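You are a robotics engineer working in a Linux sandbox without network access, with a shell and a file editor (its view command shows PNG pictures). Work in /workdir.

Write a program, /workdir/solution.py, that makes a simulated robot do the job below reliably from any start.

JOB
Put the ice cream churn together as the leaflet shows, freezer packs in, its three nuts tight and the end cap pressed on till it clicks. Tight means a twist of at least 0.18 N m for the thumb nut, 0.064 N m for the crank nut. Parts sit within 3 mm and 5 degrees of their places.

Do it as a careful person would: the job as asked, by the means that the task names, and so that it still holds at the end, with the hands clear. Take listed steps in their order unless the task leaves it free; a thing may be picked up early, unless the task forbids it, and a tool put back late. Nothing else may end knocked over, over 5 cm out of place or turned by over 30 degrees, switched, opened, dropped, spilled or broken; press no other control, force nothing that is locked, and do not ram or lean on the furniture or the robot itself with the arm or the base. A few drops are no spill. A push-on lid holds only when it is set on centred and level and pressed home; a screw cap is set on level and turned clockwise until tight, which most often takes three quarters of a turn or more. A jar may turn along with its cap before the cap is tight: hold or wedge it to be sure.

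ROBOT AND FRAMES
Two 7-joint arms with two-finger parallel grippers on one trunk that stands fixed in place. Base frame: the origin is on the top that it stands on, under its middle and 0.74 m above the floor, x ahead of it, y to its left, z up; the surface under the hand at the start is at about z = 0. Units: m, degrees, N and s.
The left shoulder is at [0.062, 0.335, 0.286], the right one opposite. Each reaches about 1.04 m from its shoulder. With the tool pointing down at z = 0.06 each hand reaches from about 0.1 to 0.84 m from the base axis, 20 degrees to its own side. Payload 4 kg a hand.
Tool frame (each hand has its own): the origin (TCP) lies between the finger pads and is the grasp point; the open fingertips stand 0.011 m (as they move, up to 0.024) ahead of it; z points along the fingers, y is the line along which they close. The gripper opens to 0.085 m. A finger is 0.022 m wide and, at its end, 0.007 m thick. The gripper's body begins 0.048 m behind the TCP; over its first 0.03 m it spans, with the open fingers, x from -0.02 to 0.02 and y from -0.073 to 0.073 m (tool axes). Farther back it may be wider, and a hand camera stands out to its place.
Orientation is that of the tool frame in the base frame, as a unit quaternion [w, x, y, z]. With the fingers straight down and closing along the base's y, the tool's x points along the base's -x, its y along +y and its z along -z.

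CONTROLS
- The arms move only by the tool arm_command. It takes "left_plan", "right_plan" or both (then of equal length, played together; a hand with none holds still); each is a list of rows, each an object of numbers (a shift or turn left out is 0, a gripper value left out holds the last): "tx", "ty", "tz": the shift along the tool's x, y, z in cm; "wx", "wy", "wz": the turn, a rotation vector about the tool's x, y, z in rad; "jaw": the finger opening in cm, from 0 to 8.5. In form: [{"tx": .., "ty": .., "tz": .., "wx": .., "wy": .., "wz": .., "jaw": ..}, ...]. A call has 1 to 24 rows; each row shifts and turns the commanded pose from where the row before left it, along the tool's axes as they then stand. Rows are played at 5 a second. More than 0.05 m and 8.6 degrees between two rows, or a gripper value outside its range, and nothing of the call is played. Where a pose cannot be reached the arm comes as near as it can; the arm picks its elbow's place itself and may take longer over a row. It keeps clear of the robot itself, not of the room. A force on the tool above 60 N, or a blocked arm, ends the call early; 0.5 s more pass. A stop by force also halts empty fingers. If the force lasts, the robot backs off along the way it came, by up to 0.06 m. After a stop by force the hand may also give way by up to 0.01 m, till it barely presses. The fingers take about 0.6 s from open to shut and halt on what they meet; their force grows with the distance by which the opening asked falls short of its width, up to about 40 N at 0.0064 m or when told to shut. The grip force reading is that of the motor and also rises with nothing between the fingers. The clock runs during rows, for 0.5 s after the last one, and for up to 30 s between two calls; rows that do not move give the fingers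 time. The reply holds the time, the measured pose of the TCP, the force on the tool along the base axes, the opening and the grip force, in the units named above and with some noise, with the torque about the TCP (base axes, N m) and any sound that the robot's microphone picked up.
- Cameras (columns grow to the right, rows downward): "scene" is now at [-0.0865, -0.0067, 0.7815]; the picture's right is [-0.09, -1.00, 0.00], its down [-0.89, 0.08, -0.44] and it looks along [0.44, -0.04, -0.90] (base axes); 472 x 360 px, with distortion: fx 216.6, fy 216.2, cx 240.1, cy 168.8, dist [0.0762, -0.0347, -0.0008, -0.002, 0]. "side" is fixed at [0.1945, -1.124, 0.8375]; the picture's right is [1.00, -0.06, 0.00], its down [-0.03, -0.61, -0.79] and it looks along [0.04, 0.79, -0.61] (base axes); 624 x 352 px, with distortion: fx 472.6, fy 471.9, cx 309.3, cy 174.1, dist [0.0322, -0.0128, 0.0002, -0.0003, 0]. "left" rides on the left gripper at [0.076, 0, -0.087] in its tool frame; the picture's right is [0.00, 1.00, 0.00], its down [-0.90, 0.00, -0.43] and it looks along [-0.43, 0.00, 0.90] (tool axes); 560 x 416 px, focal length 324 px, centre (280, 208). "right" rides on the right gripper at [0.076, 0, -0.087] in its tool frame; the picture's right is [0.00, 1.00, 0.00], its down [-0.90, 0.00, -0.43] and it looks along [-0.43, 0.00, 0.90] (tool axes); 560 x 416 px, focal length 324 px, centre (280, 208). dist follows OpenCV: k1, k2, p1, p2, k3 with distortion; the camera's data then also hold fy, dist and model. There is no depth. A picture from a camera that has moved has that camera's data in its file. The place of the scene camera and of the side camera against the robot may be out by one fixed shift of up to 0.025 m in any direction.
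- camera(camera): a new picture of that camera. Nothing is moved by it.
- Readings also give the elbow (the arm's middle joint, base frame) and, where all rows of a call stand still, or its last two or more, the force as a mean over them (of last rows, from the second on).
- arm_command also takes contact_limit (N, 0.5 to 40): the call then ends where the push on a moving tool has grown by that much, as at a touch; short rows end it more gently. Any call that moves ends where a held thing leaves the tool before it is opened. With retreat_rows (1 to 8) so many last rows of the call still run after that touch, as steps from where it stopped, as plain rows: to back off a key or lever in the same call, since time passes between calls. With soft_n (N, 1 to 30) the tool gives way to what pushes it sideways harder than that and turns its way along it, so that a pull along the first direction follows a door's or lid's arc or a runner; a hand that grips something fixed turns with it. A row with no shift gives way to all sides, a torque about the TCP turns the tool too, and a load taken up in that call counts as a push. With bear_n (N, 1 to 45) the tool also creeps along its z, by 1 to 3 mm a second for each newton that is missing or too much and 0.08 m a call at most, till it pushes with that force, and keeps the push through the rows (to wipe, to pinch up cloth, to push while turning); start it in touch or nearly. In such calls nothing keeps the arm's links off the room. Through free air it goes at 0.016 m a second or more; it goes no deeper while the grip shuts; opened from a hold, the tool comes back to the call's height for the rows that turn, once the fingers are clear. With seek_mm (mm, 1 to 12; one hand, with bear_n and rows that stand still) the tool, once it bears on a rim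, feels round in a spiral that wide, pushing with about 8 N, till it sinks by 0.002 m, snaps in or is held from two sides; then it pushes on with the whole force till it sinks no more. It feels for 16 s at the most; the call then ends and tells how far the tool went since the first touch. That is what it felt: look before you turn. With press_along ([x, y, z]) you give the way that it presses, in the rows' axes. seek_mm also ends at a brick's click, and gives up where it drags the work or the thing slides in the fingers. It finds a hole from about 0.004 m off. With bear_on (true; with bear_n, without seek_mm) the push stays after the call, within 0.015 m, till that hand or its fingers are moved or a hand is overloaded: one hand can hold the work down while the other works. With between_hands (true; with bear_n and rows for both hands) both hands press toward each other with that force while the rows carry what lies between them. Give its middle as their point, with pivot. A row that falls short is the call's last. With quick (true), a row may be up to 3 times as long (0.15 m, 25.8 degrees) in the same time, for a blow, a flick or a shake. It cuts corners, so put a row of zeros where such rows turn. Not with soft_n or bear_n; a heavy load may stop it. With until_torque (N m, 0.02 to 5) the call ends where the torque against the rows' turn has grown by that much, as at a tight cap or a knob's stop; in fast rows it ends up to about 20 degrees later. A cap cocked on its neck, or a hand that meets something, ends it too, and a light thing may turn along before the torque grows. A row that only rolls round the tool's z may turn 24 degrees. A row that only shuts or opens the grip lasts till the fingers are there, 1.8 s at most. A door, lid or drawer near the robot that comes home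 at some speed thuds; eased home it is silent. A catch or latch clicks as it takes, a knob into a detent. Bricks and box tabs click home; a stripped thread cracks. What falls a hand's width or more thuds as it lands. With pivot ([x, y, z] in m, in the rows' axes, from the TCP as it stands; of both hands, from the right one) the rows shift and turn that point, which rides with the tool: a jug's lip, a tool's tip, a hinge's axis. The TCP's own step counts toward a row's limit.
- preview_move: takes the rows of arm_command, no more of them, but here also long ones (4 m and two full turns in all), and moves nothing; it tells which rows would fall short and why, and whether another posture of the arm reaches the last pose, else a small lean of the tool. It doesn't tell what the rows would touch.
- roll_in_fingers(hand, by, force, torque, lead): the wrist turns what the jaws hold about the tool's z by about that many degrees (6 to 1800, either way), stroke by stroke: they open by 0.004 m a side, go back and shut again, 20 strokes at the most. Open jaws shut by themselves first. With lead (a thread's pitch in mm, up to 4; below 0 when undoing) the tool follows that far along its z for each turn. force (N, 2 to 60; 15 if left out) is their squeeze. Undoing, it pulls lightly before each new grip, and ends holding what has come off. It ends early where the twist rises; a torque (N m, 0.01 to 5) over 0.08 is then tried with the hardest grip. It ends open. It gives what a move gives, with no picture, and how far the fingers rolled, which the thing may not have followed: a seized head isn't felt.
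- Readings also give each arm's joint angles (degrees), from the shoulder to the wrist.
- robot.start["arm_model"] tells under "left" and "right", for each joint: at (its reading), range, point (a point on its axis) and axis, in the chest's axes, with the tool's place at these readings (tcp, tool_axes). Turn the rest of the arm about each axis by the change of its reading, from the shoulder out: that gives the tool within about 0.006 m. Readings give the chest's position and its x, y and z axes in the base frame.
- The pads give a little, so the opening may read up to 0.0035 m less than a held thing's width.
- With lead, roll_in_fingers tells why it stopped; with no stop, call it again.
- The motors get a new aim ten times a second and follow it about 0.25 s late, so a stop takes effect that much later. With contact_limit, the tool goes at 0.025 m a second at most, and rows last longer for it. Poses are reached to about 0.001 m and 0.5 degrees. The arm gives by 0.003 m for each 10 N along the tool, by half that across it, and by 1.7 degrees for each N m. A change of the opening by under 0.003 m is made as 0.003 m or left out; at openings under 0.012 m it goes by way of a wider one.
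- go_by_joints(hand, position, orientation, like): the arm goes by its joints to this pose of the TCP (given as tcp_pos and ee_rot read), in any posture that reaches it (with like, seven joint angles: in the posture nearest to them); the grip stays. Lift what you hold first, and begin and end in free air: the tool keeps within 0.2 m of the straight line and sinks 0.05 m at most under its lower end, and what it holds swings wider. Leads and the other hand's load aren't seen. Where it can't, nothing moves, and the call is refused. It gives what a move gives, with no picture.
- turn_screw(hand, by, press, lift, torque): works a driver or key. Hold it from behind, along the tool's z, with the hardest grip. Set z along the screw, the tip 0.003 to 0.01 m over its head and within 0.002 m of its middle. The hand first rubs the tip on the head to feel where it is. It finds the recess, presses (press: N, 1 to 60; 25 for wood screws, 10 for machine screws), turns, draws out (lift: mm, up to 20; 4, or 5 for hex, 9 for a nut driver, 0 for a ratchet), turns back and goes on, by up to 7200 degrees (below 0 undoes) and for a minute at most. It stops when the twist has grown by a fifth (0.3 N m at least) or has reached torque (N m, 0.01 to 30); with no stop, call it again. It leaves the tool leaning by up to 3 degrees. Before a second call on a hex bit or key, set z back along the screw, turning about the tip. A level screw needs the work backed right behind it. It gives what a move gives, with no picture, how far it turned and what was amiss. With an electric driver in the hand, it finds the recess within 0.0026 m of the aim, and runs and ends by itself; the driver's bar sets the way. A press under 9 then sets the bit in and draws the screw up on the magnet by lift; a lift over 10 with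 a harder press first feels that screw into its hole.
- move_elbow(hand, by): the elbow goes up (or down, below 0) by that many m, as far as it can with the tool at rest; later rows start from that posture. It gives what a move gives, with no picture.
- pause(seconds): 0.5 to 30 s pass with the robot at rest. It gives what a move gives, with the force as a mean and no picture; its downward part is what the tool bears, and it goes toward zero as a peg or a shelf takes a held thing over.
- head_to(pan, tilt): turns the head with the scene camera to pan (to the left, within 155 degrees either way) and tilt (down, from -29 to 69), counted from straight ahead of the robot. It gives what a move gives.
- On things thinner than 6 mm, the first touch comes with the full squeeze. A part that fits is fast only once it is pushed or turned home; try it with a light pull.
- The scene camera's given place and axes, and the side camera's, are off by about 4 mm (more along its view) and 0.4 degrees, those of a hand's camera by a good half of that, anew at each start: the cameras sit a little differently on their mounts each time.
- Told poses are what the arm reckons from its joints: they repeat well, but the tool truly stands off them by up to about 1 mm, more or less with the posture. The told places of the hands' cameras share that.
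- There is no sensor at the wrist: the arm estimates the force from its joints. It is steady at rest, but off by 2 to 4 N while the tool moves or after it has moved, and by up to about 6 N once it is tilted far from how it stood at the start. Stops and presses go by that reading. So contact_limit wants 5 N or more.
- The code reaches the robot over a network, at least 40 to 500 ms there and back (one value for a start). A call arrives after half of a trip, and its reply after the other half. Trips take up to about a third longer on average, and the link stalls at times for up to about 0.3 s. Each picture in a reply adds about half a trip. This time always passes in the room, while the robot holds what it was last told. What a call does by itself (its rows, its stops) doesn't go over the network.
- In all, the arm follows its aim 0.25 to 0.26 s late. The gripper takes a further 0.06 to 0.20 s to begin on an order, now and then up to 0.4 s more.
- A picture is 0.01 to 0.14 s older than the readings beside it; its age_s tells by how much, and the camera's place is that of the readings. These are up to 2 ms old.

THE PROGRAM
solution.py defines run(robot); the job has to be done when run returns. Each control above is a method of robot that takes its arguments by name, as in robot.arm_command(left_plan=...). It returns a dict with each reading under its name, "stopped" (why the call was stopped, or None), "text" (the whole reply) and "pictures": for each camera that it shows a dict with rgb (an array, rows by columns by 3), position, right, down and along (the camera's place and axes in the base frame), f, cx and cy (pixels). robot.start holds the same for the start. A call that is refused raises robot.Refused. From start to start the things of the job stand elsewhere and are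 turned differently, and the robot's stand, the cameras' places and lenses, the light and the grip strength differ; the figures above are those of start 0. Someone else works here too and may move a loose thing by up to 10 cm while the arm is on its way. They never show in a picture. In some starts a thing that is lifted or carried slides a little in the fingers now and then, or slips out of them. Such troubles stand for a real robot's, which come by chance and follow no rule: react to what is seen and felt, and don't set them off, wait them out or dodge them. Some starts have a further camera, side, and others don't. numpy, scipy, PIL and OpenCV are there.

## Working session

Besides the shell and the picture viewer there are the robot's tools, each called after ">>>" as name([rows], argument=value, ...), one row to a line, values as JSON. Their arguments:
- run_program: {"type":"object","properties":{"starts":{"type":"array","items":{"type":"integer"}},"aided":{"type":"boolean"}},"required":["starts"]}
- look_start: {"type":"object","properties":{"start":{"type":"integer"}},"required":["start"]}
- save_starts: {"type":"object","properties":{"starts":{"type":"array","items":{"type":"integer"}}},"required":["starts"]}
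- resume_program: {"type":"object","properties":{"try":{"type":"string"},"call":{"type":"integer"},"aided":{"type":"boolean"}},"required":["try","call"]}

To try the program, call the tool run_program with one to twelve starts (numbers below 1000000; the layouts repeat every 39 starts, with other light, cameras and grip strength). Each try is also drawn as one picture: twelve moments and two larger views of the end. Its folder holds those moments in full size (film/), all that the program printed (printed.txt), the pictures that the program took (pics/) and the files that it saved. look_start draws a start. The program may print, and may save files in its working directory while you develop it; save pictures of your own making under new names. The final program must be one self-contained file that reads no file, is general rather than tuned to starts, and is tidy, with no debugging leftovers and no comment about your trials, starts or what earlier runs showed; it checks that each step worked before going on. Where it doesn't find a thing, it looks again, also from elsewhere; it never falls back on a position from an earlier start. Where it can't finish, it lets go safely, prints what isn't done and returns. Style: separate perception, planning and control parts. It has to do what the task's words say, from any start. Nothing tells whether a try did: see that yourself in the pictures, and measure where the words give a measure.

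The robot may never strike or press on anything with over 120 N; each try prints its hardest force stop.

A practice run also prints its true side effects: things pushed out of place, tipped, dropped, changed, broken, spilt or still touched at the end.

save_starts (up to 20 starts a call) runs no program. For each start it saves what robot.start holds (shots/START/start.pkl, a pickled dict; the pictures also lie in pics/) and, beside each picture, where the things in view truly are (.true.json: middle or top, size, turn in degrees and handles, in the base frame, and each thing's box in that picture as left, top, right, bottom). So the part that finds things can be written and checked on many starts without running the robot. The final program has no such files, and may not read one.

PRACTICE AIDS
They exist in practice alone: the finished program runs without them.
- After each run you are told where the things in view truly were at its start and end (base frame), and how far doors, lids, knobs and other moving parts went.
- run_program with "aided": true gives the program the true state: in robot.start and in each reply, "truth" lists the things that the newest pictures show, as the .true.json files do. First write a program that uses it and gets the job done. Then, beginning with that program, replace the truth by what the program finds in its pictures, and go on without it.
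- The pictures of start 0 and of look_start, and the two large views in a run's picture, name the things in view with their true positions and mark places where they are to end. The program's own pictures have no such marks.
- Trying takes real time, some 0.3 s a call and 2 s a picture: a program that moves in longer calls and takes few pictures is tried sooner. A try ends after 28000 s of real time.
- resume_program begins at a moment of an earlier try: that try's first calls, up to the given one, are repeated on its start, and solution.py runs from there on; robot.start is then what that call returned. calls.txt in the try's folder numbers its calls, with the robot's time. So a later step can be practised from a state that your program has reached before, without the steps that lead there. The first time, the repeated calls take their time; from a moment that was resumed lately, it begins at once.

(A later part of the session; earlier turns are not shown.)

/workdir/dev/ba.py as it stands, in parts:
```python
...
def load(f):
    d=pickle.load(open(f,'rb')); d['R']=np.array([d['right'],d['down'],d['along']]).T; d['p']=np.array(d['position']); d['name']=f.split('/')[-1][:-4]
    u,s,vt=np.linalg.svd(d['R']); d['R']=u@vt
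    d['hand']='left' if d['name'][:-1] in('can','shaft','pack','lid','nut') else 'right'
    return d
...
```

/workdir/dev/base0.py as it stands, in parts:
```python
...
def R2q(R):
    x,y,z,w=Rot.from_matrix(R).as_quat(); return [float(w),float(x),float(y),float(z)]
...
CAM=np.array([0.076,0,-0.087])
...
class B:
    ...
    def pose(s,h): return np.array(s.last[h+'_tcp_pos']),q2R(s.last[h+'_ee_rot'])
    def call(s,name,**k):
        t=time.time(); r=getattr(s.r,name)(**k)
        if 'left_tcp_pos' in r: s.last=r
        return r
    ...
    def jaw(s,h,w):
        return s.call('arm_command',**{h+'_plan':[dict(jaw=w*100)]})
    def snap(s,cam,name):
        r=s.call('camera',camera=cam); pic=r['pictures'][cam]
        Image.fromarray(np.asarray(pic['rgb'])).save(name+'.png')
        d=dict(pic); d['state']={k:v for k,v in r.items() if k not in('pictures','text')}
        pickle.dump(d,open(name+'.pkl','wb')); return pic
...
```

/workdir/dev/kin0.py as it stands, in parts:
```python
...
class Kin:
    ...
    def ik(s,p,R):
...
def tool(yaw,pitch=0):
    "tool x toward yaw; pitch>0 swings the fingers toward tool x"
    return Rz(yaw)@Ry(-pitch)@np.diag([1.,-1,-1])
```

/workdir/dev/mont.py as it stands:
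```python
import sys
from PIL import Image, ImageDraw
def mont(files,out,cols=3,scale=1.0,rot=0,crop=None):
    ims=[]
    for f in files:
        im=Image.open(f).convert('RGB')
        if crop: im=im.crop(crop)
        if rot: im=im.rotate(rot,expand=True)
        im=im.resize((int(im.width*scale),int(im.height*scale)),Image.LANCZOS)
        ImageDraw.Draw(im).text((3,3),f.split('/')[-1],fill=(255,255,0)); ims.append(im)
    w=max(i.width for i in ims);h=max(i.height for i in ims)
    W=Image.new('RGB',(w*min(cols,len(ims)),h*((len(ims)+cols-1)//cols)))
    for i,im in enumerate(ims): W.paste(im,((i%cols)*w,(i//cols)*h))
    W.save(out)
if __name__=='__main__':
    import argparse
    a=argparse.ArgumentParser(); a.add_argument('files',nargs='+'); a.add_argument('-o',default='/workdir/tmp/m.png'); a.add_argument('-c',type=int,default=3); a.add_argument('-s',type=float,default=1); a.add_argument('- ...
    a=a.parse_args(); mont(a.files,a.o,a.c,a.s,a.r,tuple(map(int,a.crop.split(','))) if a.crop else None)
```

>>> run_program(starts=[0,5,7,9])

```text
start 0: the program ran to its end; ended at 41 s after 39 calls; force stops 0; side effects: none; picture: runs/007_start0/film.png
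truly, at the start (base frame, m): churn tub middle [0.268, -0.034, 0.084], turned 13.0 degrees; cream can middle [0.406, 0.334, 0.067], turned -37.0 degrees; dasher shaft middle [0.462, 0.15, 0.101], turned -90.0 degrees; paddle middle [0.25, -0.304, 0.022], turned -46.0 degrees; paddle middle [0.35, -0.306, 0.022], turned -46.0 degrees; paddle middle [0.479, -0.32, 0.022], turned 144.0 degrees; can lid middle [0.096, 0.175, 0.011], turned -76.0 degrees; freezer pack middle [0.22, 0.15, 0.063], turned -90.0 degrees; freezer pack middle [0.393, 0.223, 0.063], turned 39.0 degrees; freezer pack middle [0.314, 0.192, 0.063], turned -105.0 degrees; freezer pack middle [0.482, 0.071, 0.055], turned 110.0 degrees; bridge middle [0.353, -0.211, 0.022], turned -1.0 degrees; bushing middle [0.233, -0.378, 0.017], turned -91.0 degrees; crank middle [0.327, -0.393, 0.04], turned -1.0 degrees; crank grip middle [0.435, -0.425, 0.031], turned 34.0 degrees; thumb nut middle [0.183, 0.318, 0.011], turned 58.0 degrees
truly, at the end (base frame, m): churn tub middle [0.268, -0.034, 0.084], turned 13.0 degrees; cream can middle [0.406, 0.334, 0.067], turned -37.0 degrees; dasher shaft middle [0.462, 0.15, 0.101], turned -90.0 degrees; paddle middle [0.25, -0.304, 0.022], turned -46.0 degrees; paddle middle [0.35, -0.306, 0.022], turned -46.0 degrees; paddle middle [0.479, -0.32, 0.022], turned 144.0 degrees; can lid middle [0.096, 0.175, 0.011], turned -76.0 degrees; freezer pack middle [0.22, 0.15, 0.063], turned -90.0 degrees; freezer pack middle [0.393, 0.223, 0.063], turned 39.0 degrees; freezer pack middle [0.314, 0.192, 0.063], turned -105.0 degrees; freezer pack middle [0.482, 0.071, 0.055], turned 110.0 degrees; bridge middle [0.353, -0.211, 0.022], turned -1.0 degrees; bushing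 middle [0.233, -0.378, 0.017], turned -91.0 degrees; crank middle [0.327, -0.393, 0.04], turned -1.0 degrees; crank grip middle [0.435, -0.425, 0.031], turned 34.0 degrees; thumb nut middle [0.183, 0.318, 0.011], turned 58.0 degrees
]
left_torque: [-0.2, -0.02, -0.21]
left_width: 0.0853
left_finger_force: 0.
short left [0.4, 0.7, 0.36] 0.3783 time: 6.6
left_tcp_pos: [0.3903, 0.3219, 0.3653]
left_ee_rot: [0.003, 0.537, 0.844, 0.0]
left_wrist_force: [0.6, -1.0, 0.7]
left_torque: [0.15, 0.01, 0.0]
left_width: 0.0853
left_finger_force: 0.0
lef
short right [0.4, -0.12, 0.36] 0.206 time: 6.6
left_tcp_pos: [0.3903, 0.3219, 0.3653]
left_ee_rot: [0.003, 0.537, 0.844, 0.0]
left_wrist_force: [0.6, -1.0, 0.7]
left_torque: [0.15, 0.01, 0.0]
left_width: 0.0853
left_finger_force: 0.0
lef
short left [0.36, 0.62, 0.36] 0.2993 time: 8.3
left_tcp_pos: [0.3893, 0.3222, 0.3643]
left_ee_rot: [0.002, 0.537, 0.844, 0.0]
left_wrist_force: [-0.2, 1.0, 1.4]
left_torque: [0.05, -0.06, 0.09]
left_width: 0.0853
left_finger_force: 0.1
l
short right [0.42, -0.2, 0.36] 0.1206 time: 8.3
left_tcp_pos: [0.3893, 0.3222, 0.3643]
left_ee_rot: [0.002, 0.537, 0.844, 0.0]
left_wrist_force: [-0.2, 1.0, 1.4]
left_torque: [0.05, -0.06, 0.09]
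left_width: 0.0853
left_finger_force: 0.1
l
18.4 25 [-102.  -14. -142.   84.   -8.   86.   50.] [-10.  -5.  21. 101.   2.  83. 120.]
[0.3002, -0.4799, 0.3601][0.3002, -0.4799, 0.3601][0.3002, -0.4789, 0.3588][0.3002, -0.4789, 0.3589][0.3002, -0.4789, 0.3588][0.3002, -0.4789, 0.3589]pre 30.6 [0.4003, -0.5799, 0.0358] [1.2, 0.9, -1.3] None
touch 32.1 [0.3998, -0.58, 0.0238] [1.9, 0.4, 0.2] stopped in row 4 (right hand): the force on the tool changed by as much as was asked; the commanded pose now lies on the row's line, as far along as the tool got
time: 32.1
left_tcp_pos: [0.3002, 0.02, 0.3597]
left_ee_rot: [0.001, -0.707, 0.707, -0.001]
left_wrist_force: [-0.1, 0.1, 1.0]
left_torque: [0.06, -0.01, -0.04]
left_width: 0.0853
left_finger_force: 0.0
left_joint angles: [-101.7, -13.5, -141.6, 83.7
still 33.2 [0.3999, -0.5801, 0.0238] [2.0, 0.4, -0.6] None
+5 34.1 [0.4, -0.5801, 0.0237] [-0.2, 2.1, 10.2] None
still 35.2 [0.4, -0.5801, 0.0237] [-0.1, 2.1, 10.4] None
-20 36.2 [0.4002, -0.5801, 0.0388] [1.5, 0.2, -0.8] None
+12 37.0 [0.3997, -0.5801, 0.0265] [2.3, 0.0, -0.6] None
bear 39.4 [0.3998, -0.5802, 0.0238] [-1.0, 2.4, 15.5] None
time: 39.4
left_tcp_pos: [0.3002, 0.02, 0.3597]
left_ee_rot: [0.001, -0.707, 0.707, -0.001]
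left_wrist_force: [-0.1, 0.2, 1.0]
left_mean force: [-0.15, 0.28, 0.98]
left_torque: [0.03, -0.03, -0.03]
left_width: 0.0853
left_finger_force: 0.1
left_joint
still 40.5 [0.3998, -0.5802, 0.0238] [-1.0, 2.4, 15.5] None
-20 41.4 [0.4002, -0.5799, 0.0369] [1.5, -0.8, -0.5] None

start 5: the program ran to its end; ended at 18 s after 21 calls; force stops 0; side effects: none; picture: runs/007_start5/film.png
truly, at the start (base frame, m): churn tub middle [0.28, 0.158, 0.084], turned -93.0 degrees; cream can middle [0.452, 0.465, 0.067], turned 164.0 degrees; dasher shaft middle [0.462, 0.35, 0.101], turned -90.0 degrees; paddle middle [0.181, -0.16, 0.021], turned -106.0 degrees; paddle middle [0.315, -0.101, 0.022], turned -135.0 degrees; paddle middle [0.487, -0.132, 0.022], turned -118.0 degrees; can lid middle [0.06, 0.506, 0.011], turned -99.0 degrees; freezer pack middle [0.147, 0.279, 0.011], turned -19.0 degrees; freezer pack middle [0.482, 0.275, 0.055], turned -87.0 degrees; freezer pack middle [0.34, 0.35, 0.063], turned -90.0 degrees; freezer pack middle [0.409, 0.27, 0.055], turned -97.0 degrees; bridge middle [0.34, -0.015, 0.022], turned 0.0 degrees; bushing middle [0.361, -0.288, 0.012], turned -125.0 degrees; crank middle [0.319, -0.197, 0.04], turned 0.0 degrees; crank grip middle [0.44, -0.225, 0.031], turned 149.0 degrees; thumb nut middle [0.225, 0.55, 0.015], turned -90.0 degrees
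truly, at the end (base frame, m): churn tub middle [0.28, 0.158, 0.084], turned -93.0 degrees; cream can middle [0.452, 0.465, 0.067], turned 164.0 degrees; dasher shaft middle [0.462, 0.35, 0.101], turned -90.0 degrees; paddle middle [0.181, -0.16, 0.021], turned -106.0 degrees; paddle middle [0.315, -0.101, 0.022], turned -135.0 degrees; paddle middle [0.487, -0.132, 0.022], turned -118.0 degrees; can lid middle [0.06, 0.506, 0.011], turned -99.0 degrees; freezer pack middle [0.147, 0.279, 0.011], turned -19.0 degrees; freezer pack middle [0.482, 0.275, 0.055], turned -87.0 degrees; freezer pack middle [0.34, 0.35, 0.063], turned -90.0 degrees; freezer pack middle [0.409, 0.27, 0.055], turned -97.0 degrees; bridge middle [0.34, -0.015, 0.022], turned 0.0 degrees; bushing middle [0.361, -0.288, 0.012], turned -125.0 degrees; crank middle [0.319, -0.197, 0.04], turned 0.0 degrees; crank grip middle [0.44, -0.225, 0.031], turned 149.0 degrees; thumb nut middle [0.225, 0.55, 0.015], turned -90.0 degrees
short left [0.4, 0.15, 0.36] 0.0557 time: 5.5
left_tcp_pos: [0.4058, 0.2052, 0.3558]
left_ee_rot: [0.0, 0.532, 0.847, 0.001]
left_wrist_force: [0.1, 3.0, 0.5]
left_torque: [-0.44, 0.1, 0.0]
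left_width: 0.0851
left_finger_force: 0.1
left
short right [0.4, -0.62, 0.36] 0.2395 time: 5.5
left_tcp_pos: [0.4058, 0.2052, 0.3558]
left_ee_rot: [0.0, 0.532, 0.847, 0.001]
left_wrist_force: [0.1, 3.0, 0.5]
left_torque: [-0.44, 0.1, 0.0]
left_width: 0.0851
left_finger_force: 0.1
left
short left [0.4, 0.42, 0.36] 0.1502 time: 6.9
left_tcp_pos: [0.4036, 0.2699, 0.3563]
left_ee_rot: [0.004, 0.586, 0.811, -0.002]
left_wrist_force: [1.0, -0.8, 0.3]
left_torque: [0.23, 0.22, 0.0]
left_width: 0.0851
left_finger_force: 0.1

short right [0.4, -0.38, 0.36] 0.0145 time: 6.9
left_tcp_pos: [0.4036, 0.2699, 0.3563]
left_ee_rot: [0.004, 0.586, 0.811, -0.002]
left_wrist_force: [1.0, -0.8, 0.3]
left_torque: [0.23, 0.22, 0.0]
left_width: 0.0851
left_finger_force: 0.1

short left [0.4, 0.7, 0.36] 0.4285 time: 8.2
left_tcp_pos: [0.4032, 0.2715, 0.3563]
left_ee_rot: [0.001, 0.587, 0.81, -0.001]
left_wrist_force: [0.1, -0.5, 0.6]
left_torque: [0.16, 0.12, 0.08]
left_width: 0.0851
left_finger_force: 0.2

short right [0.4, -0.12, 0.36] 0.2076 time: 8.2
left_tcp_pos: [0.4032, 0.2715, 0.3563]
left_ee_rot: [0.001, 0.587, 0.81, -0.001]
left_wrist_force: [0.1, -0.5, 0.6]
left_torque: [0.16, 0.12, 0.08]
left_width: 0.0851
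left_finger_force: 0.2

short left [0.36, 0.62, 0.36] 0.3501 time: 9.6
left_tcp_pos: [0.4018, 0.2724, 0.3551]
left_ee_rot: [0.001, 0.587, 0.81, -0.001]
left_wrist_force: [0.3, 0.8, 1.1]
left_torque: [0.08, 0.24, 0.07]
left_width: 0.0851
left_finger_force: 0.1
l
short right [0.42, -0.2, 0.36] 0.1266 time: 9.6
left_tcp_pos: [0.4018, 0.2724, 0.3551]
left_ee_rot: [0.001, 0.587, 0.81, -0.001]
left_wrist_force: [0.3, 0.8, 1.1]
left_torque: [0.08, 0.24, 0.07]
left_width: 0.0851
left_finger_force: 0.1
l
18.0 23 [82. 12. 38. 86. -7. 85. 46.] [-12.  -5.  18. 101.   1.  83. 120.]

start 7: the program ran to its end; ended at 20 s after 21 calls; force stops 0; side effects: none; picture: runs/007_start7/film.png
truly, at the start (base frame, m): churn tub middle [0.289, 0.11, 0.084], turned -90.0 degrees; cream can middle [0.415, 0.5, 0.067], turned 94.0 degrees; dasher shaft middle [0.462, 0.3, 0.101], turned -90.0 degrees; paddle middle [0.193, -0.154, 0.022], turned -40.0 degrees; paddle middle [0.349, -0.148, 0.022], turned -157.0 degrees; paddle middle [0.445, -0.312, 0.022], turned -27.0 degrees; can lid middle [0.043, 0.443, 0.011], turned 93.0 degrees; freezer pack middle [0.22, 0.3, 0.063], turned -90.0 degrees; freezer pack middle [0.428, 0.225, 0.055], turned 147.0 degrees; freezer pack middle [0.409, 0.387, 0.063], turned 141.0 degrees; freezer pack middle [0.4, 0.3, 0.063], turned -90.0 degrees; bridge middle [0.34, -0.065, 0.022], turned 0.0 degrees; bushing middle [0.225, -0.235, 0.017], turned -90.0 degrees; crank middle [0.481, -0.202, 0.04], turned -115.0 degrees; crank grip middle [0.341, -0.348, 0.011], turned 178.0 degrees; thumb nut middle [0.225, 0.5, 0.015], turned -90.0 degrees
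truly, at the end (base frame, m): churn tub middle [0.289, 0.11, 0.084], turned -90.0 degrees; cream can middle [0.415, 0.5, 0.067], turned 94.0 degrees; dasher shaft middle [0.462, 0.3, 0.101], turned -90.0 degrees; paddle middle [0.193, -0.154, 0.022], turned -40.0 degrees; paddle middle [0.349, -0.148, 0.022], turned -157.0 degrees; paddle middle [0.445, -0.312, 0.022], turned -27.0 degrees; can lid middle [0.043, 0.443, 0.011], turned 93.0 degrees; freezer pack middle [0.22, 0.3, 0.063], turned -90.0 degrees; freezer pack middle [0.428, 0.225, 0.055], turned 147.0 degrees; freezer pack middle [0.409, 0.387, 0.063], turned 141.0 degrees; freezer pack middle [0.4, 0.3, 0.063], turned -90.0 degrees; bridge middle [0.34, -0.065, 0.022], turned 0.0 degrees; bushing middle [0.225, -0.235, 0.017], turned -90.0 degrees; crank middle [0.481, -0.202, 0.04], turned -115.0 degrees; crank grip middle [0.341, -0.348, 0.011], turned 178.0 degrees; thumb nut middle [0.225, 0.5, 0.015], turned -90.0 degrees
short left [0.4, 0.15, 0.36] 0.1007 time: 5.2
left_tcp_pos: [0.4135, 0.2481, 0.3416]
left_ee_rot: [0.0, 0.502, 0.865, 0.0]
left_wrist_force: [0.9, -1.0, -1.8]
left_torque: [0.07, 0.28, -0.1]
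left_width: 0.0852
left_finger_force: 0.0
lef
short right [0.4, -0.62, 0.36] 0.2306 time: 5.2
left_tcp_pos: [0.4135, 0.2481, 0.3416]
left_ee_rot: [0.0, 0.502, 0.865, 0.0]
left_wrist_force: [0.9, -1.0, -1.8]
left_torque: [0.07, 0.28, -0.1]
left_width: 0.0852
left_finger_force: 0.0
lef
short left [0.4, 0.42, 0.36] 0.1153 time: 6.5
left_tcp_pos: [0.4086, 0.3057, 0.3476]
left_ee_rot: [0.001, 0.574, 0.819, -0.002]
left_wrist_force: [1.0, -1.9, -2.5]
left_torque: [0.25, 0.31, 0.18]
left_width: 0.0852
left_finger_force: 0.
short right [0.4, -0.38, 0.36] 0.0147 time: 6.5
left_tcp_pos: [0.4086, 0.3057, 0.3476]
left_ee_rot: [0.001, 0.574, 0.819, -0.002]
left_wrist_force: [1.0, -1.9, -2.5]
left_torque: [0.25, 0.31, 0.18]
left_width: 0.0852
left_finger_force: 0.
short right [0.4, -0.12, 0.36] 0.044 time: 9.7
left_tcp_pos: [0.4005, 0.6988, 0.3613]
left_ee_rot: [0.001, 0.707, 0.708, 0.003]
left_wrist_force: [-0.5, 0.5, -0.6]
left_torque: [-0.34, 0.17, -0.03]
left_width: 0.0852
left_finger_force: 0
short left [0.36, 0.62, 0.36] 0.0745 time: 11.6
left_tcp_pos: [0.3925, 0.687, 0.3607]
left_ee_rot: [-0.004, 0.792, 0.611, 0.002]
left_wrist_force: [0.2, -0.9, -1.2]
left_torque: [0.16, 0.35, 0.22]
left_width: 0.0852
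left_finger_force: 0.
short right [0.42, -0.2, 0.36] 0.0451 time: 11.6
left_tcp_pos: [0.3925, 0.687, 0.3607]
left_ee_rot: [-0.004, 0.792, 0.611, 0.002]
left_wrist_force: [0.2, -0.9, -1.2]
left_torque: [0.16, 0.35, 0.22]
left_width: 0.0852
left_finger_force: 0.
19.4 25 [-104.  -13. -144.   84.   -7.   85.   49.] [ 25.  -9.  50. 102.   7.  84. 113.]

start 9: the program ran to its end; ended at 26 s after 21 calls; force stops 0; side effects: none; picture: runs/007_start9/film.png
truly, at the start (base frame, m): churn tub middle [0.247, -0.052, 0.084], turned 174.0 degrees; cream can middle [0.426, 0.33, 0.067], turned -55.0 degrees; dasher shaft middle [0.462, 0.15, 0.101], turned -90.0 degrees; paddle middle [0.24, -0.31, 0.022], turned -45.0 degrees; paddle middle [0.34, -0.31, 0.022], turned -45.0 degrees; paddle middle [0.465, -0.323, 0.022], turned -25.0 degrees; can lid middle [0.088, 0.211, 0.011], turned 160.0 degrees; freezer pack middle [0.22, 0.15, 0.063], turned -90.0 degrees; freezer pack middle [0.28, 0.15, 0.063], turned -90.0 degrees; freezer pack middle [0.314, 0.236, 0.063], turned -88.0 degrees; freezer pack middle [0.472, 0.028, 0.011], turned -2.0 degrees; bridge middle [0.34, -0.215, 0.022], turned 0.0 degrees; bushing middle [0.182, -0.487, 0.014], turned 154.0 degrees; crank middle [0.319, -0.397, 0.04], turned 0.0 degrees; crank grip middle [0.339, -0.463, 0.031], turned -161.0 degrees; thumb nut middle [0.225, 0.35, 0.015], turned -90.0 degrees
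truly, at the end (base frame, m): churn tub middle [0.247, -0.052, 0.084], turned 174.0 degrees; cream can middle [0.426, 0.33, 0.067], turned -55.0 degrees; dasher shaft middle [0.462, 0.15, 0.101], turned -90.0 degrees; paddle middle [0.24, -0.31, 0.022], turned -45.0 degrees; paddle middle [0.34, -0.31, 0.022], turned -45.0 degrees; paddle middle [0.465, -0.323, 0.022], turned -25.0 degrees; can lid middle [0.088, 0.211, 0.011], turned 160.0 degrees; freezer pack middle [0.22, 0.15, 0.063], turned -90.0 degrees; freezer pack middle [0.28, 0.15, 0.063], turned -90.0 degrees; freezer pack middle [0.314, 0.236, 0.063], turned -88.0 degrees; freezer pack middle [0.472, 0.028, 0.011], turned -2.0 degrees; bridge middle [0.34, -0.215, 0.022], turned 0.0 degrees; bushing middle [0.182, -0.487, 0.014], turned 154.0 degrees; crank middle [0.319, -0.397, 0.04], turned 0.0 degrees; crank grip middle [0.339, -0.463, 0.031], turned -161.0 degrees; thumb nut middle [0.225, 0.35, 0.015], turned -90.0 degrees
short left [0.4, 0.15, 0.36] 0.0596 time: 2.2
left_tcp_pos: [0.4469, 0.1148, 0.3491]
left_ee_rot: [0.003, 0.5, 0.866, 0.001]
left_wrist_force: [0.2, -1.1, 0.8]
left_torque: [0.28, 0.04, 0.06]
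left_width: 0.0851
left_finger_force: 0.0
le
short right [0.4, -0.62, 0.36] 0.1811 time: 2.2
left_tcp_pos: [0.4469, 0.1148, 0.3491]
left_ee_rot: [0.003, 0.5, 0.866, 0.001]
left_wrist_force: [0.2, -1.1, 0.8]
left_torque: [0.28, 0.04, 0.06]
left_width: 0.0851
left_finger_force: 0.0
le
short left [0.4, 0.42, 0.36] 0.2318 time: 5.1
left_tcp_pos: [0.4358, 0.1911, 0.3516]
left_ee_rot: [0.003, 0.555, 0.832, -0.001]
left_wrist_force: [-0.4, -1.0, 1.2]
left_torque: [0.07, -0.08, 0.16]
left_width: 0.0851
left_finger_force: 0
short right [0.4, -0.38, 0.36] 0.0599 time: 5.1
left_tcp_pos: [0.4358, 0.1911, 0.3516]
left_ee_rot: [0.003, 0.555, 0.832, -0.001]
left_wrist_force: [-0.4, -1.0, 1.2]
left_torque: [0.07, -0.08, 0.16]
left_width: 0.0851
left_finger_force: 0
short left [0.4, 0.7, 0.36] 0.4502 time: 8.5
left_tcp_pos: [0.4305, 0.2509, 0.3518]
left_ee_rot: [0.001, 0.571, 0.821, 0.003]
left_wrist_force: [1.3, -0.3, 0.1]
left_torque: [0.12, 0.15, 0.0]
left_width: 0.0851
left_finger_force: 0.1
l
short right [0.4, -0.12, 0.36] 0.2665 time: 8.5
left_tcp_pos: [0.4305, 0.2509, 0.3518]
left_ee_rot: [0.001, 0.571, 0.821, 0.003]
left_wrist_force: [1.3, -0.3, 0.1]
left_torque: [0.12, 0.15, 0.0]
left_width: 0.0851
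left_finger_force: 0.1
l
short left [0.36, 0.62, 0.36] 0.375 time: 11.9
left_tcp_pos: [0.4295, 0.2516, 0.3519]
left_ee_rot: [0.003, 0.576, 0.818, -0.001]
left_wrist_force: [1.8, -1.2, 0.3]
left_torque: [0.28, 0.23, 0.01]
left_width: 0.0851
left_finger_force: 0.
short right [0.42, -0.2, 0.36] 0.1815 time: 11.9
left_tcp_pos: [0.4295, 0.2516, 0.3519]
left_ee_rot: [0.003, 0.576, 0.818, -0.001]
left_wrist_force: [1.8, -1.2, 0.3]
left_torque: [0.28, 0.23, 0.01]
left_width: 0.0851
left_finger_force: 0.
23.9 30 [ -98.  -14. -136.   84.  -10.   86.   52.] [123.   5. 162. 101.  -2.  84. 129.]
```

```bash
cd /workdir; ls runs
```

```text
002_start1
004_start0
005_start0
006_start0
007_start0
007_start5
007_start7
007_start9
```

```bash
cd /workdir; cat > dev/util1.py <<'E'
class X(B):
    def __init__(s,robot):
        B.__init__(s,robot); s.K={h:Kin(robot.start,h) for h in('left','right')}; s.log=open('log.txt','w')
    def say(s,*a): print(*a,file=s.log,flush=True)
    def go(s,h,p,R):
        p=np.array(p,float); q=s.K[h].ik(p,R)
        if q is None: s.say('noik',h,p); return
        try: s.call('go_by_joints',hand=h,position=p.tolist(),orientation=R2q(R),like=q.tolist())
        except s.r.Refused as e: s.say('refused',e)
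    def shot(s,h,name):
        pic=s.snap(h,name); d=dict(pic); d['hand']=h; d['state']={k:v for k,v in s.last.items() if k not in('pictures','text')}; pickle.dump(d,open(name+'.pkl','wb'))
    def inf(s,h,t):
        l=s.last; s.say(t,l['time'],l[h+'_tcp_pos'],'F',l[h+'_wrist_force'],'T',l[h+'_torque'],'w',l[h+'_width'],l[h+'_finger_force'],l['stopped'],[x for x in l['text'].split('\n') if not x.startswith(('left','right','time','chest','head'))])
    def mv(s,h,p,R=None,**k):
        p0,R0=s.pose(h); p=np.array(p,float)
        if R is None: R=R0
        rows=s.rows(p0,R0,p,R,k.pop('step',0.045))
        if 'jaw' in k: rows[0]['jaw']=k.pop('jaw')*100
        if 'contact_limit' not in k: rows.append({})
        for i in range(0,len(rows),24):
            r=s.call('arm_command',**{h+'_plan':rows[i:i+24]},**k)
            if r['stopped']: s.inf(h,'stop'); break
        return r
def tip(w): return 0.011+np.sqrt(0.0571**2-(w/2-0.0049)**2)-0.0432
E
cat > dev/e5.py <<'E'
def run(robot):
    b=X(robot)
    def show(h,o,name,p,yaw,w,open_,drop,put=True):
        sg=1 if h=='left' else -1
        b.mv(h,[p[0],p[1],0.27],tool(yaw),jaw=open_); b.mv(h,[p[0],p[1],p[2]+0.06]); b.shot(h,name+'_pre')
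        b.mv(h,[p[0],p[1],p[2]+tip(w)],step=0.02); b.jaw(h,0); b.inf(h,name); b.shot(h,name+'_held')
        b.mv(h,[p[0],p[1],0.33]); y=sg*0.06
        b.mv(h,[0.42,y,0.34+drop],tool(sg*90)); b.inf(h,name); b.shot(h,name+'_held2'); b.shot(o,name+'_side')
        b.mv(h,[0.42,y-sg*0.005,0.34+drop],tool(sg*90,-38)); b.shot(o,name+'_under')
        b.mv(h,[0.42,y,0.34+drop],tool(sg*90))
        b.mv(h,[p[0],p[1],0.33],tool(yaw)); b.mv(h,[p[0],p[1],p[2]+tip(w)+0.01]); b.mv(h,[p[0],p[1],p[2]+tip(w)+0.0005]); b.jaw(h,open_); b.mv(h,[p[0],p[1],0.27])
    def observe(o,d):
        sg=1 if o=='left' else -1
        R=tool(sg*90,-64); c=np.array([0.42,sg*(d-0.06),0.315]); b.go(o,c-R@CAM,R)
    b.go('left',[0.40,0.35,0.33],tool(0)); b.go('right',[0.42,-0.3,0.35],tool(0))
    observe('right',0.19)
    show('left','right','lid',[0.28,0.26,0.019],0,0.028,0.05,0)
    show('left','right','pack',[0.22,0.15,0.108],0,0.018,0.04,0.04)
    show('left','right','nut',[0.285,0.35,0.010],0,0.026,0.05,0)
    show('left','right','shaft',[0.462,0.15,0.15],0,0.008,0.04,0.12)
    b.mv('left',[0.40,0.35,0.33],tool(0))
    b.go('right',[0.42,-0.3,0.3],tool(0)); observe('left',0.17)
    show('right','left','bush',[0.225,-0.385,0.017],0,0.028,0.05,0)
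    b.mv('right',[0.36,-0.42,0.2],tool(0)); b.shot('right','board')
    show('right','left','grip',[0.466,-0.382,0.035],0,0.023,0.05,0.01)
E
cat dev/base0.py dev/kin0.py dev/util1.py dev/e5.py > solution.py; python - <<'E'
import pickle
allt=pickle.load(open('/workdir/tmp/allt.pkl','rb'))
for s in (2,9,30,31):
  print(s,[(t['name'][:9],*t['centre'],t['yaw']) for t in allt[s] if t['name'] in('freezer pack','paddle')])
E
python dev/mont.py shots/2/pics/000_scene.png shots/2/pics/000_side.png -s 1.5 -c 2
```

```text
2 [('paddle', 0.24, -0.31, 0.022, -45.0), ('paddle', 0.388, -0.347, 0.022, -1.0), ('paddle', 0.484, -0.306, 0.022, 100.0), ('freezer p', 0.22, 0.15, 0.063, -90.0), ('freezer p', 0.28, 0.15, 0.063, -90.0), ('freezer p', 0.485, 0.213, 0.063, -161.0), ('freezer p', 0.384, 0.225, 0.063, 72.0)]
9 [('paddle', 0.24, -0.31, 0.022, -45.0), ('paddle', 0.34, -0.31, 0.022, -45.0), ('paddle', 0.465, -0.323, 0.022, -25.0), ('freezer p', 0.22, 0.15, 0.063, -90.0), ('freezer p', 0.28, 0.15, 0.063, -90.0), ('freezer p', 0.314, 0.236, 0.063, -88.0), ('freezer p', 0.472, 0.028, 0.011, -2.0)]
30 [('paddle', 0.185, -0.328, 0.021, 58.0), ('paddle', 0.373, -0.303, 0.022, 111.0), ('paddle', 0.481, -0.364, 0.022, 103.0), ('freezer p', 0.117, 0.104, 0.011, 104.0), ('freezer p', 0.28, 0.15, 0.063, -90.0), ('freezer p', 0.451, 0.066, 0.055, -66.0), ('freezer p', 0.361, 0.246, 0.063, 111.0)]
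31 [('paddle', 0.182, -0.317, 0.021, 119.0), ('paddle', 0.34, -0.31, 0.022, -45.0), ('paddle', 0.486, -0.321, 0.022, 115.0), ('freezer p', 0.22, 0.15, 0.063, -90.0), ('freezer p', 0.332, 0.203, 0.063, 12.0), ('freezer p', 0.45, 0.046, 0.011, 141.0), ('freezer p', 0.447, 0.245, 0.063, -56.0)]
```

View /workdir/tmp/m.png

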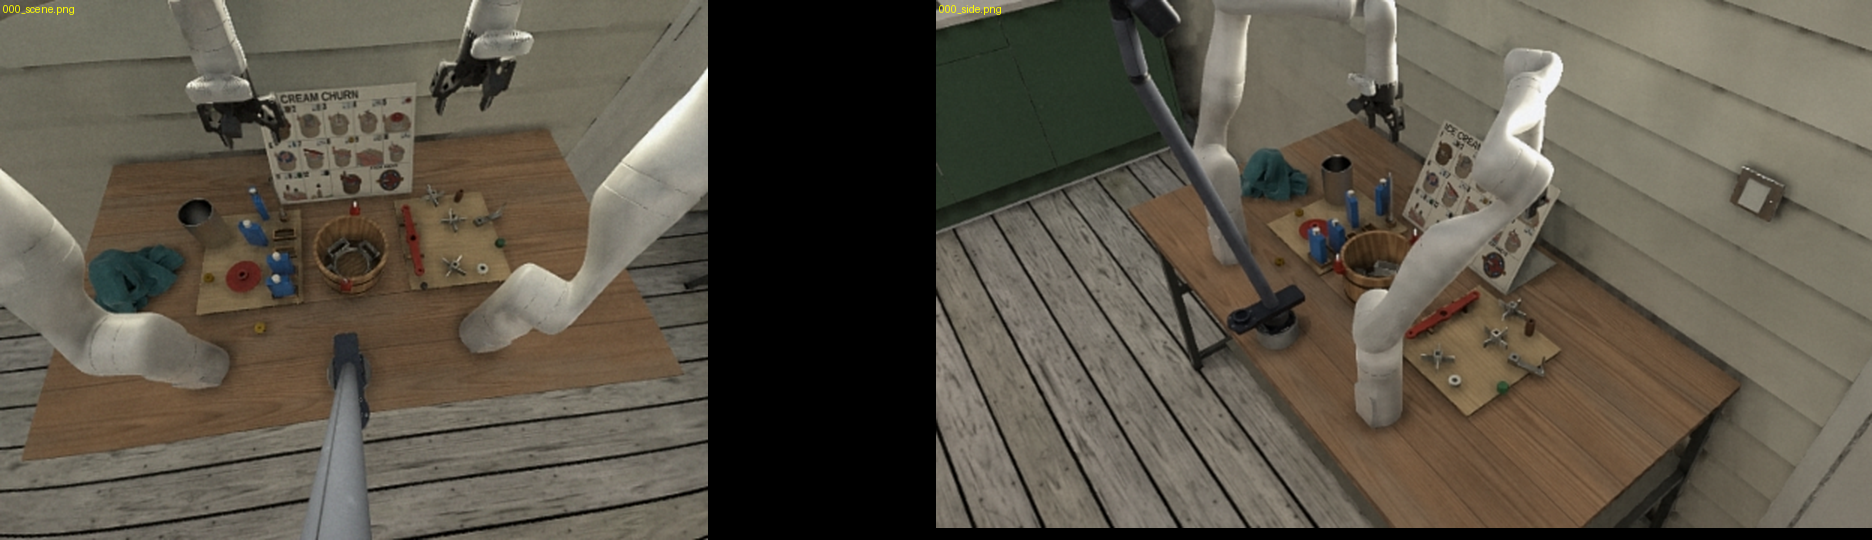

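```bash
cd /workdir; cat >> dev/e5.py <<'E'
    show('right','left','paddle',[0.24,-0.31,0.014],-45,0.076,0.085,0.0)
    b.mv('right',[0.33,-0.45,0.12],tool(-30)); r=robot.camera(camera='right'); b.say([(t['name'],t['centre']) for t in r['truth']])
    b.mv('right',[0.33,-0.45,0.3])
    b.go('left',[0.40,0.35,0.33],tool(0)); observe('right',0.24)
    show('left','right','can',[0.424,0.351-0.043,0.106],0,0.002,0.04,0.06)
E
cat dev/base0.py dev/kin0.py dev/util1.py dev/e5.py > solution.py
```

```text
(no output)
```

>>> run_program(starts=[2], aided=true)

```text
start 2: the program ran to its end; ended at 269 s after 157 calls; force stops 0; side effects: none; picture: runs/008_start2/film.png
truly, at the start (base frame, m): churn tub middle [0.28, -0.034, 0.084], turned -12.0 degrees; cream can middle [0.424, 0.351, 0.067], turned -93.0 degrees; dasher shaft middle [0.462, 0.15, 0.101], turned -90.0 degrees; paddle middle [0.24, -0.31, 0.022], turned -45.0 degrees; paddle middle [0.388, -0.347, 0.022], turned -1.0 degrees; paddle middle [0.484, -0.306, 0.022], turned 100.0 degrees; can lid middle [0.28, 0.26, 0.019], turned -90.0 degrees; freezer pack middle [0.22, 0.15, 0.063], turned -90.0 degrees; freezer pack middle [0.28, 0.15, 0.063], turned -90.0 degrees; freezer pack middle [0.485, 0.213, 0.063], turned -161.0 degrees; freezer pack middle [0.384, 0.225, 0.063], turned 72.0 degrees; bridge middle [0.34, -0.215, 0.022], turned 0.0 degrees; bushing middle [0.225, -0.385, 0.017], turned -90.0 degrees; crank middle [0.385, -0.453, 0.04], turned -72.0 degrees; crank grip middle [0.466, -0.382, 0.031], turned 92.0 degrees; thumb nut middle [0.135, 0.213, 0.007], turned -95.0 degrees
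truly, at the end (base frame, m): churn tub middle [0.28, -0.034, 0.084], turned -12.0 degrees; cream can middle [0.425, 0.349, 0.067], turned -93.0 degrees; dasher shaft middle [0.462, 0.15, 0.101], turned -90.0 degrees; paddle middle [0.24, -0.31, 0.022], turned -45.0 degrees; paddle middle [0.388, -0.347, 0.022], turned -1.0 degrees; paddle middle [0.484, -0.306, 0.022], turned 100.0 degrees; can lid middle [0.281, 0.26, 0.019], turned -94.0 degrees; freezer pack middle [0.221, 0.149, 0.063], turned -90.0 degrees; freezer pack middle [0.28, 0.15, 0.063], turned -90.0 degrees; freezer pack middle [0.485, 0.213, 0.063], turned -161.0 degrees; freezer pack middle [0.384, 0.225, 0.063], turned 72.0 degrees; bridge middle [0.34, -0.215, 0.022], turned 0.0 degrees; bushing middle [0.225, -0.385, 0.017], turned -90.0 degrees; crank middle [0.385, -0.453, 0.04], turned -72.0 degrees; crank grip middle [0.466, -0.381, 0.031], turned 93.0 degrees; thumb nut middle [0.135, 0.213, 0.007], turned -95.0 degrees
```

```bash
cd /workdir/runs/008_start2; cut -c1-330 log.txt; python ../../dev/mont.py {lid,pack,nut,bush,grip,paddle}_{side,under}.png -c 4 -s 1.6 --crop 140,80,420,320 -o /workdir/tmp/m.png;  python ../../dev/mont.py {shaft,can}_{side,under}.png {lid,pack,nut,bush,grip,paddle,shaft,can}_held2.png -c 4 -s 0.85 -o /workdir/tmp/m2.png
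```

```text
lid 28.3 [0.2805, 0.2598, 0.0437] F [0.0, 1.4, 1.9] T [-0.26, -0.01, 0.24] w 0.028 22.8 None []
lid 34.4 [0.4204, 0.0599, 0.3412] F [-0.2, 3.5, 2.2] T [-0.5, 0.04, 0.1] w 0.028 23.0 None []
pack 56.1 [0.2201, 0.15, 0.1322] F [-1.3, 3.9, 0.9] T [-0.53, -0.23, 0.08] w 0.0168 22.9 None []
pack 61.8 [0.4197, 0.0598, 0.38] F [-1.6, 1.8, 0.6] T [-0.3, -0.2, 0.02] w 0.0168 23.2 None []
nut 85.1 [0.2863, 0.3494, 0.0345] F [-0.6, 2.8, 3.0] T [-0.5, -0.14, 0.0] w 0.026 23.0 None []
nut 91.1 [0.4195, 0.0591, 0.3408] F [-1.1, 2.4, 2.7] T [-0.27, -0.24, 0.01] w 0.026 22.9 None []
shaft 112.7 [0.462, 0.1496, 0.1755] F [-1.1, 1.8, 3.3] T [-0.18, -0.34, 0.1] w 0.008 22.9 None []
shaft 118.1 [0.4199, 0.0614, 0.4601] F [-0.3, 3.8, 2.1] T [-0.56, 0.09, 0.22] w 0.008 23.2 None []
bush 152.2 [0.2253, -0.3851, 0.1424] F [1.2, -1.3, 0.1] T [0.33, 0.32, -0.05] w 0.0 18.6 None []
bush 157.9 [0.42, -0.0609, 0.3397] F [-0.8, 0.6, -0.8] T [-0.2, -0.28, -0.13] w 0.0 18.3 None []
grip 182.4 [0.4667, -0.382, 0.0594] F [0.6, 0.3, 2.0] T [-0.06, 0.11, -0.02] w 0.0224 22.6 None []
grip 188.5 [0.4192, -0.0601, 0.3508] F [0.7, -1.5, 1.2] T [0.2, -0.03, -0.23] w 0.0224 23.2 None []
paddle 210.4 [0.2408, -0.3103, 0.128] F [-0.5, -0.4, 0.7] T [-0.02, -0.14, -0.18] w 0.0 18.4 None []
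paddle 215.5 [0.4211, -0.0599, 0.3396] F [0.0, -1.5, 0.8] T [0.14, -0.22, -0.22] w 0.0 18.8 None []
[('churn tub', [0.28, -0.034, 0.084]), ('cream can', [0.424, 0.351, 0.067]), ('dasher shaft', [0.462, 0.15, 0.101]), ('paddle', [0.24, -0.31, 0.022]), ('paddle', [0.388, -0.347, 0.022]), ('paddle', [0.484, -0.306, 0.022]), ('can lid', [0.281, 0.26, 0.019]), ('freezer pack', [0.221, 0.149, 0.063]), ('freezer pack', [0.28, 0.15, 0
can 248.9 [0.4243, 0.3084, 0.1305] F [-1.6, 2.6, 2.9] T [-0.33, -0.3, 0.13] w 0.004 20.3 None []
can 254.5 [0.4192, 0.06, 0.3988] F [-1.1, 2.3, -0.2] T [-0.26, -0.21, 0.04] w 0.004 20.2 None []
```

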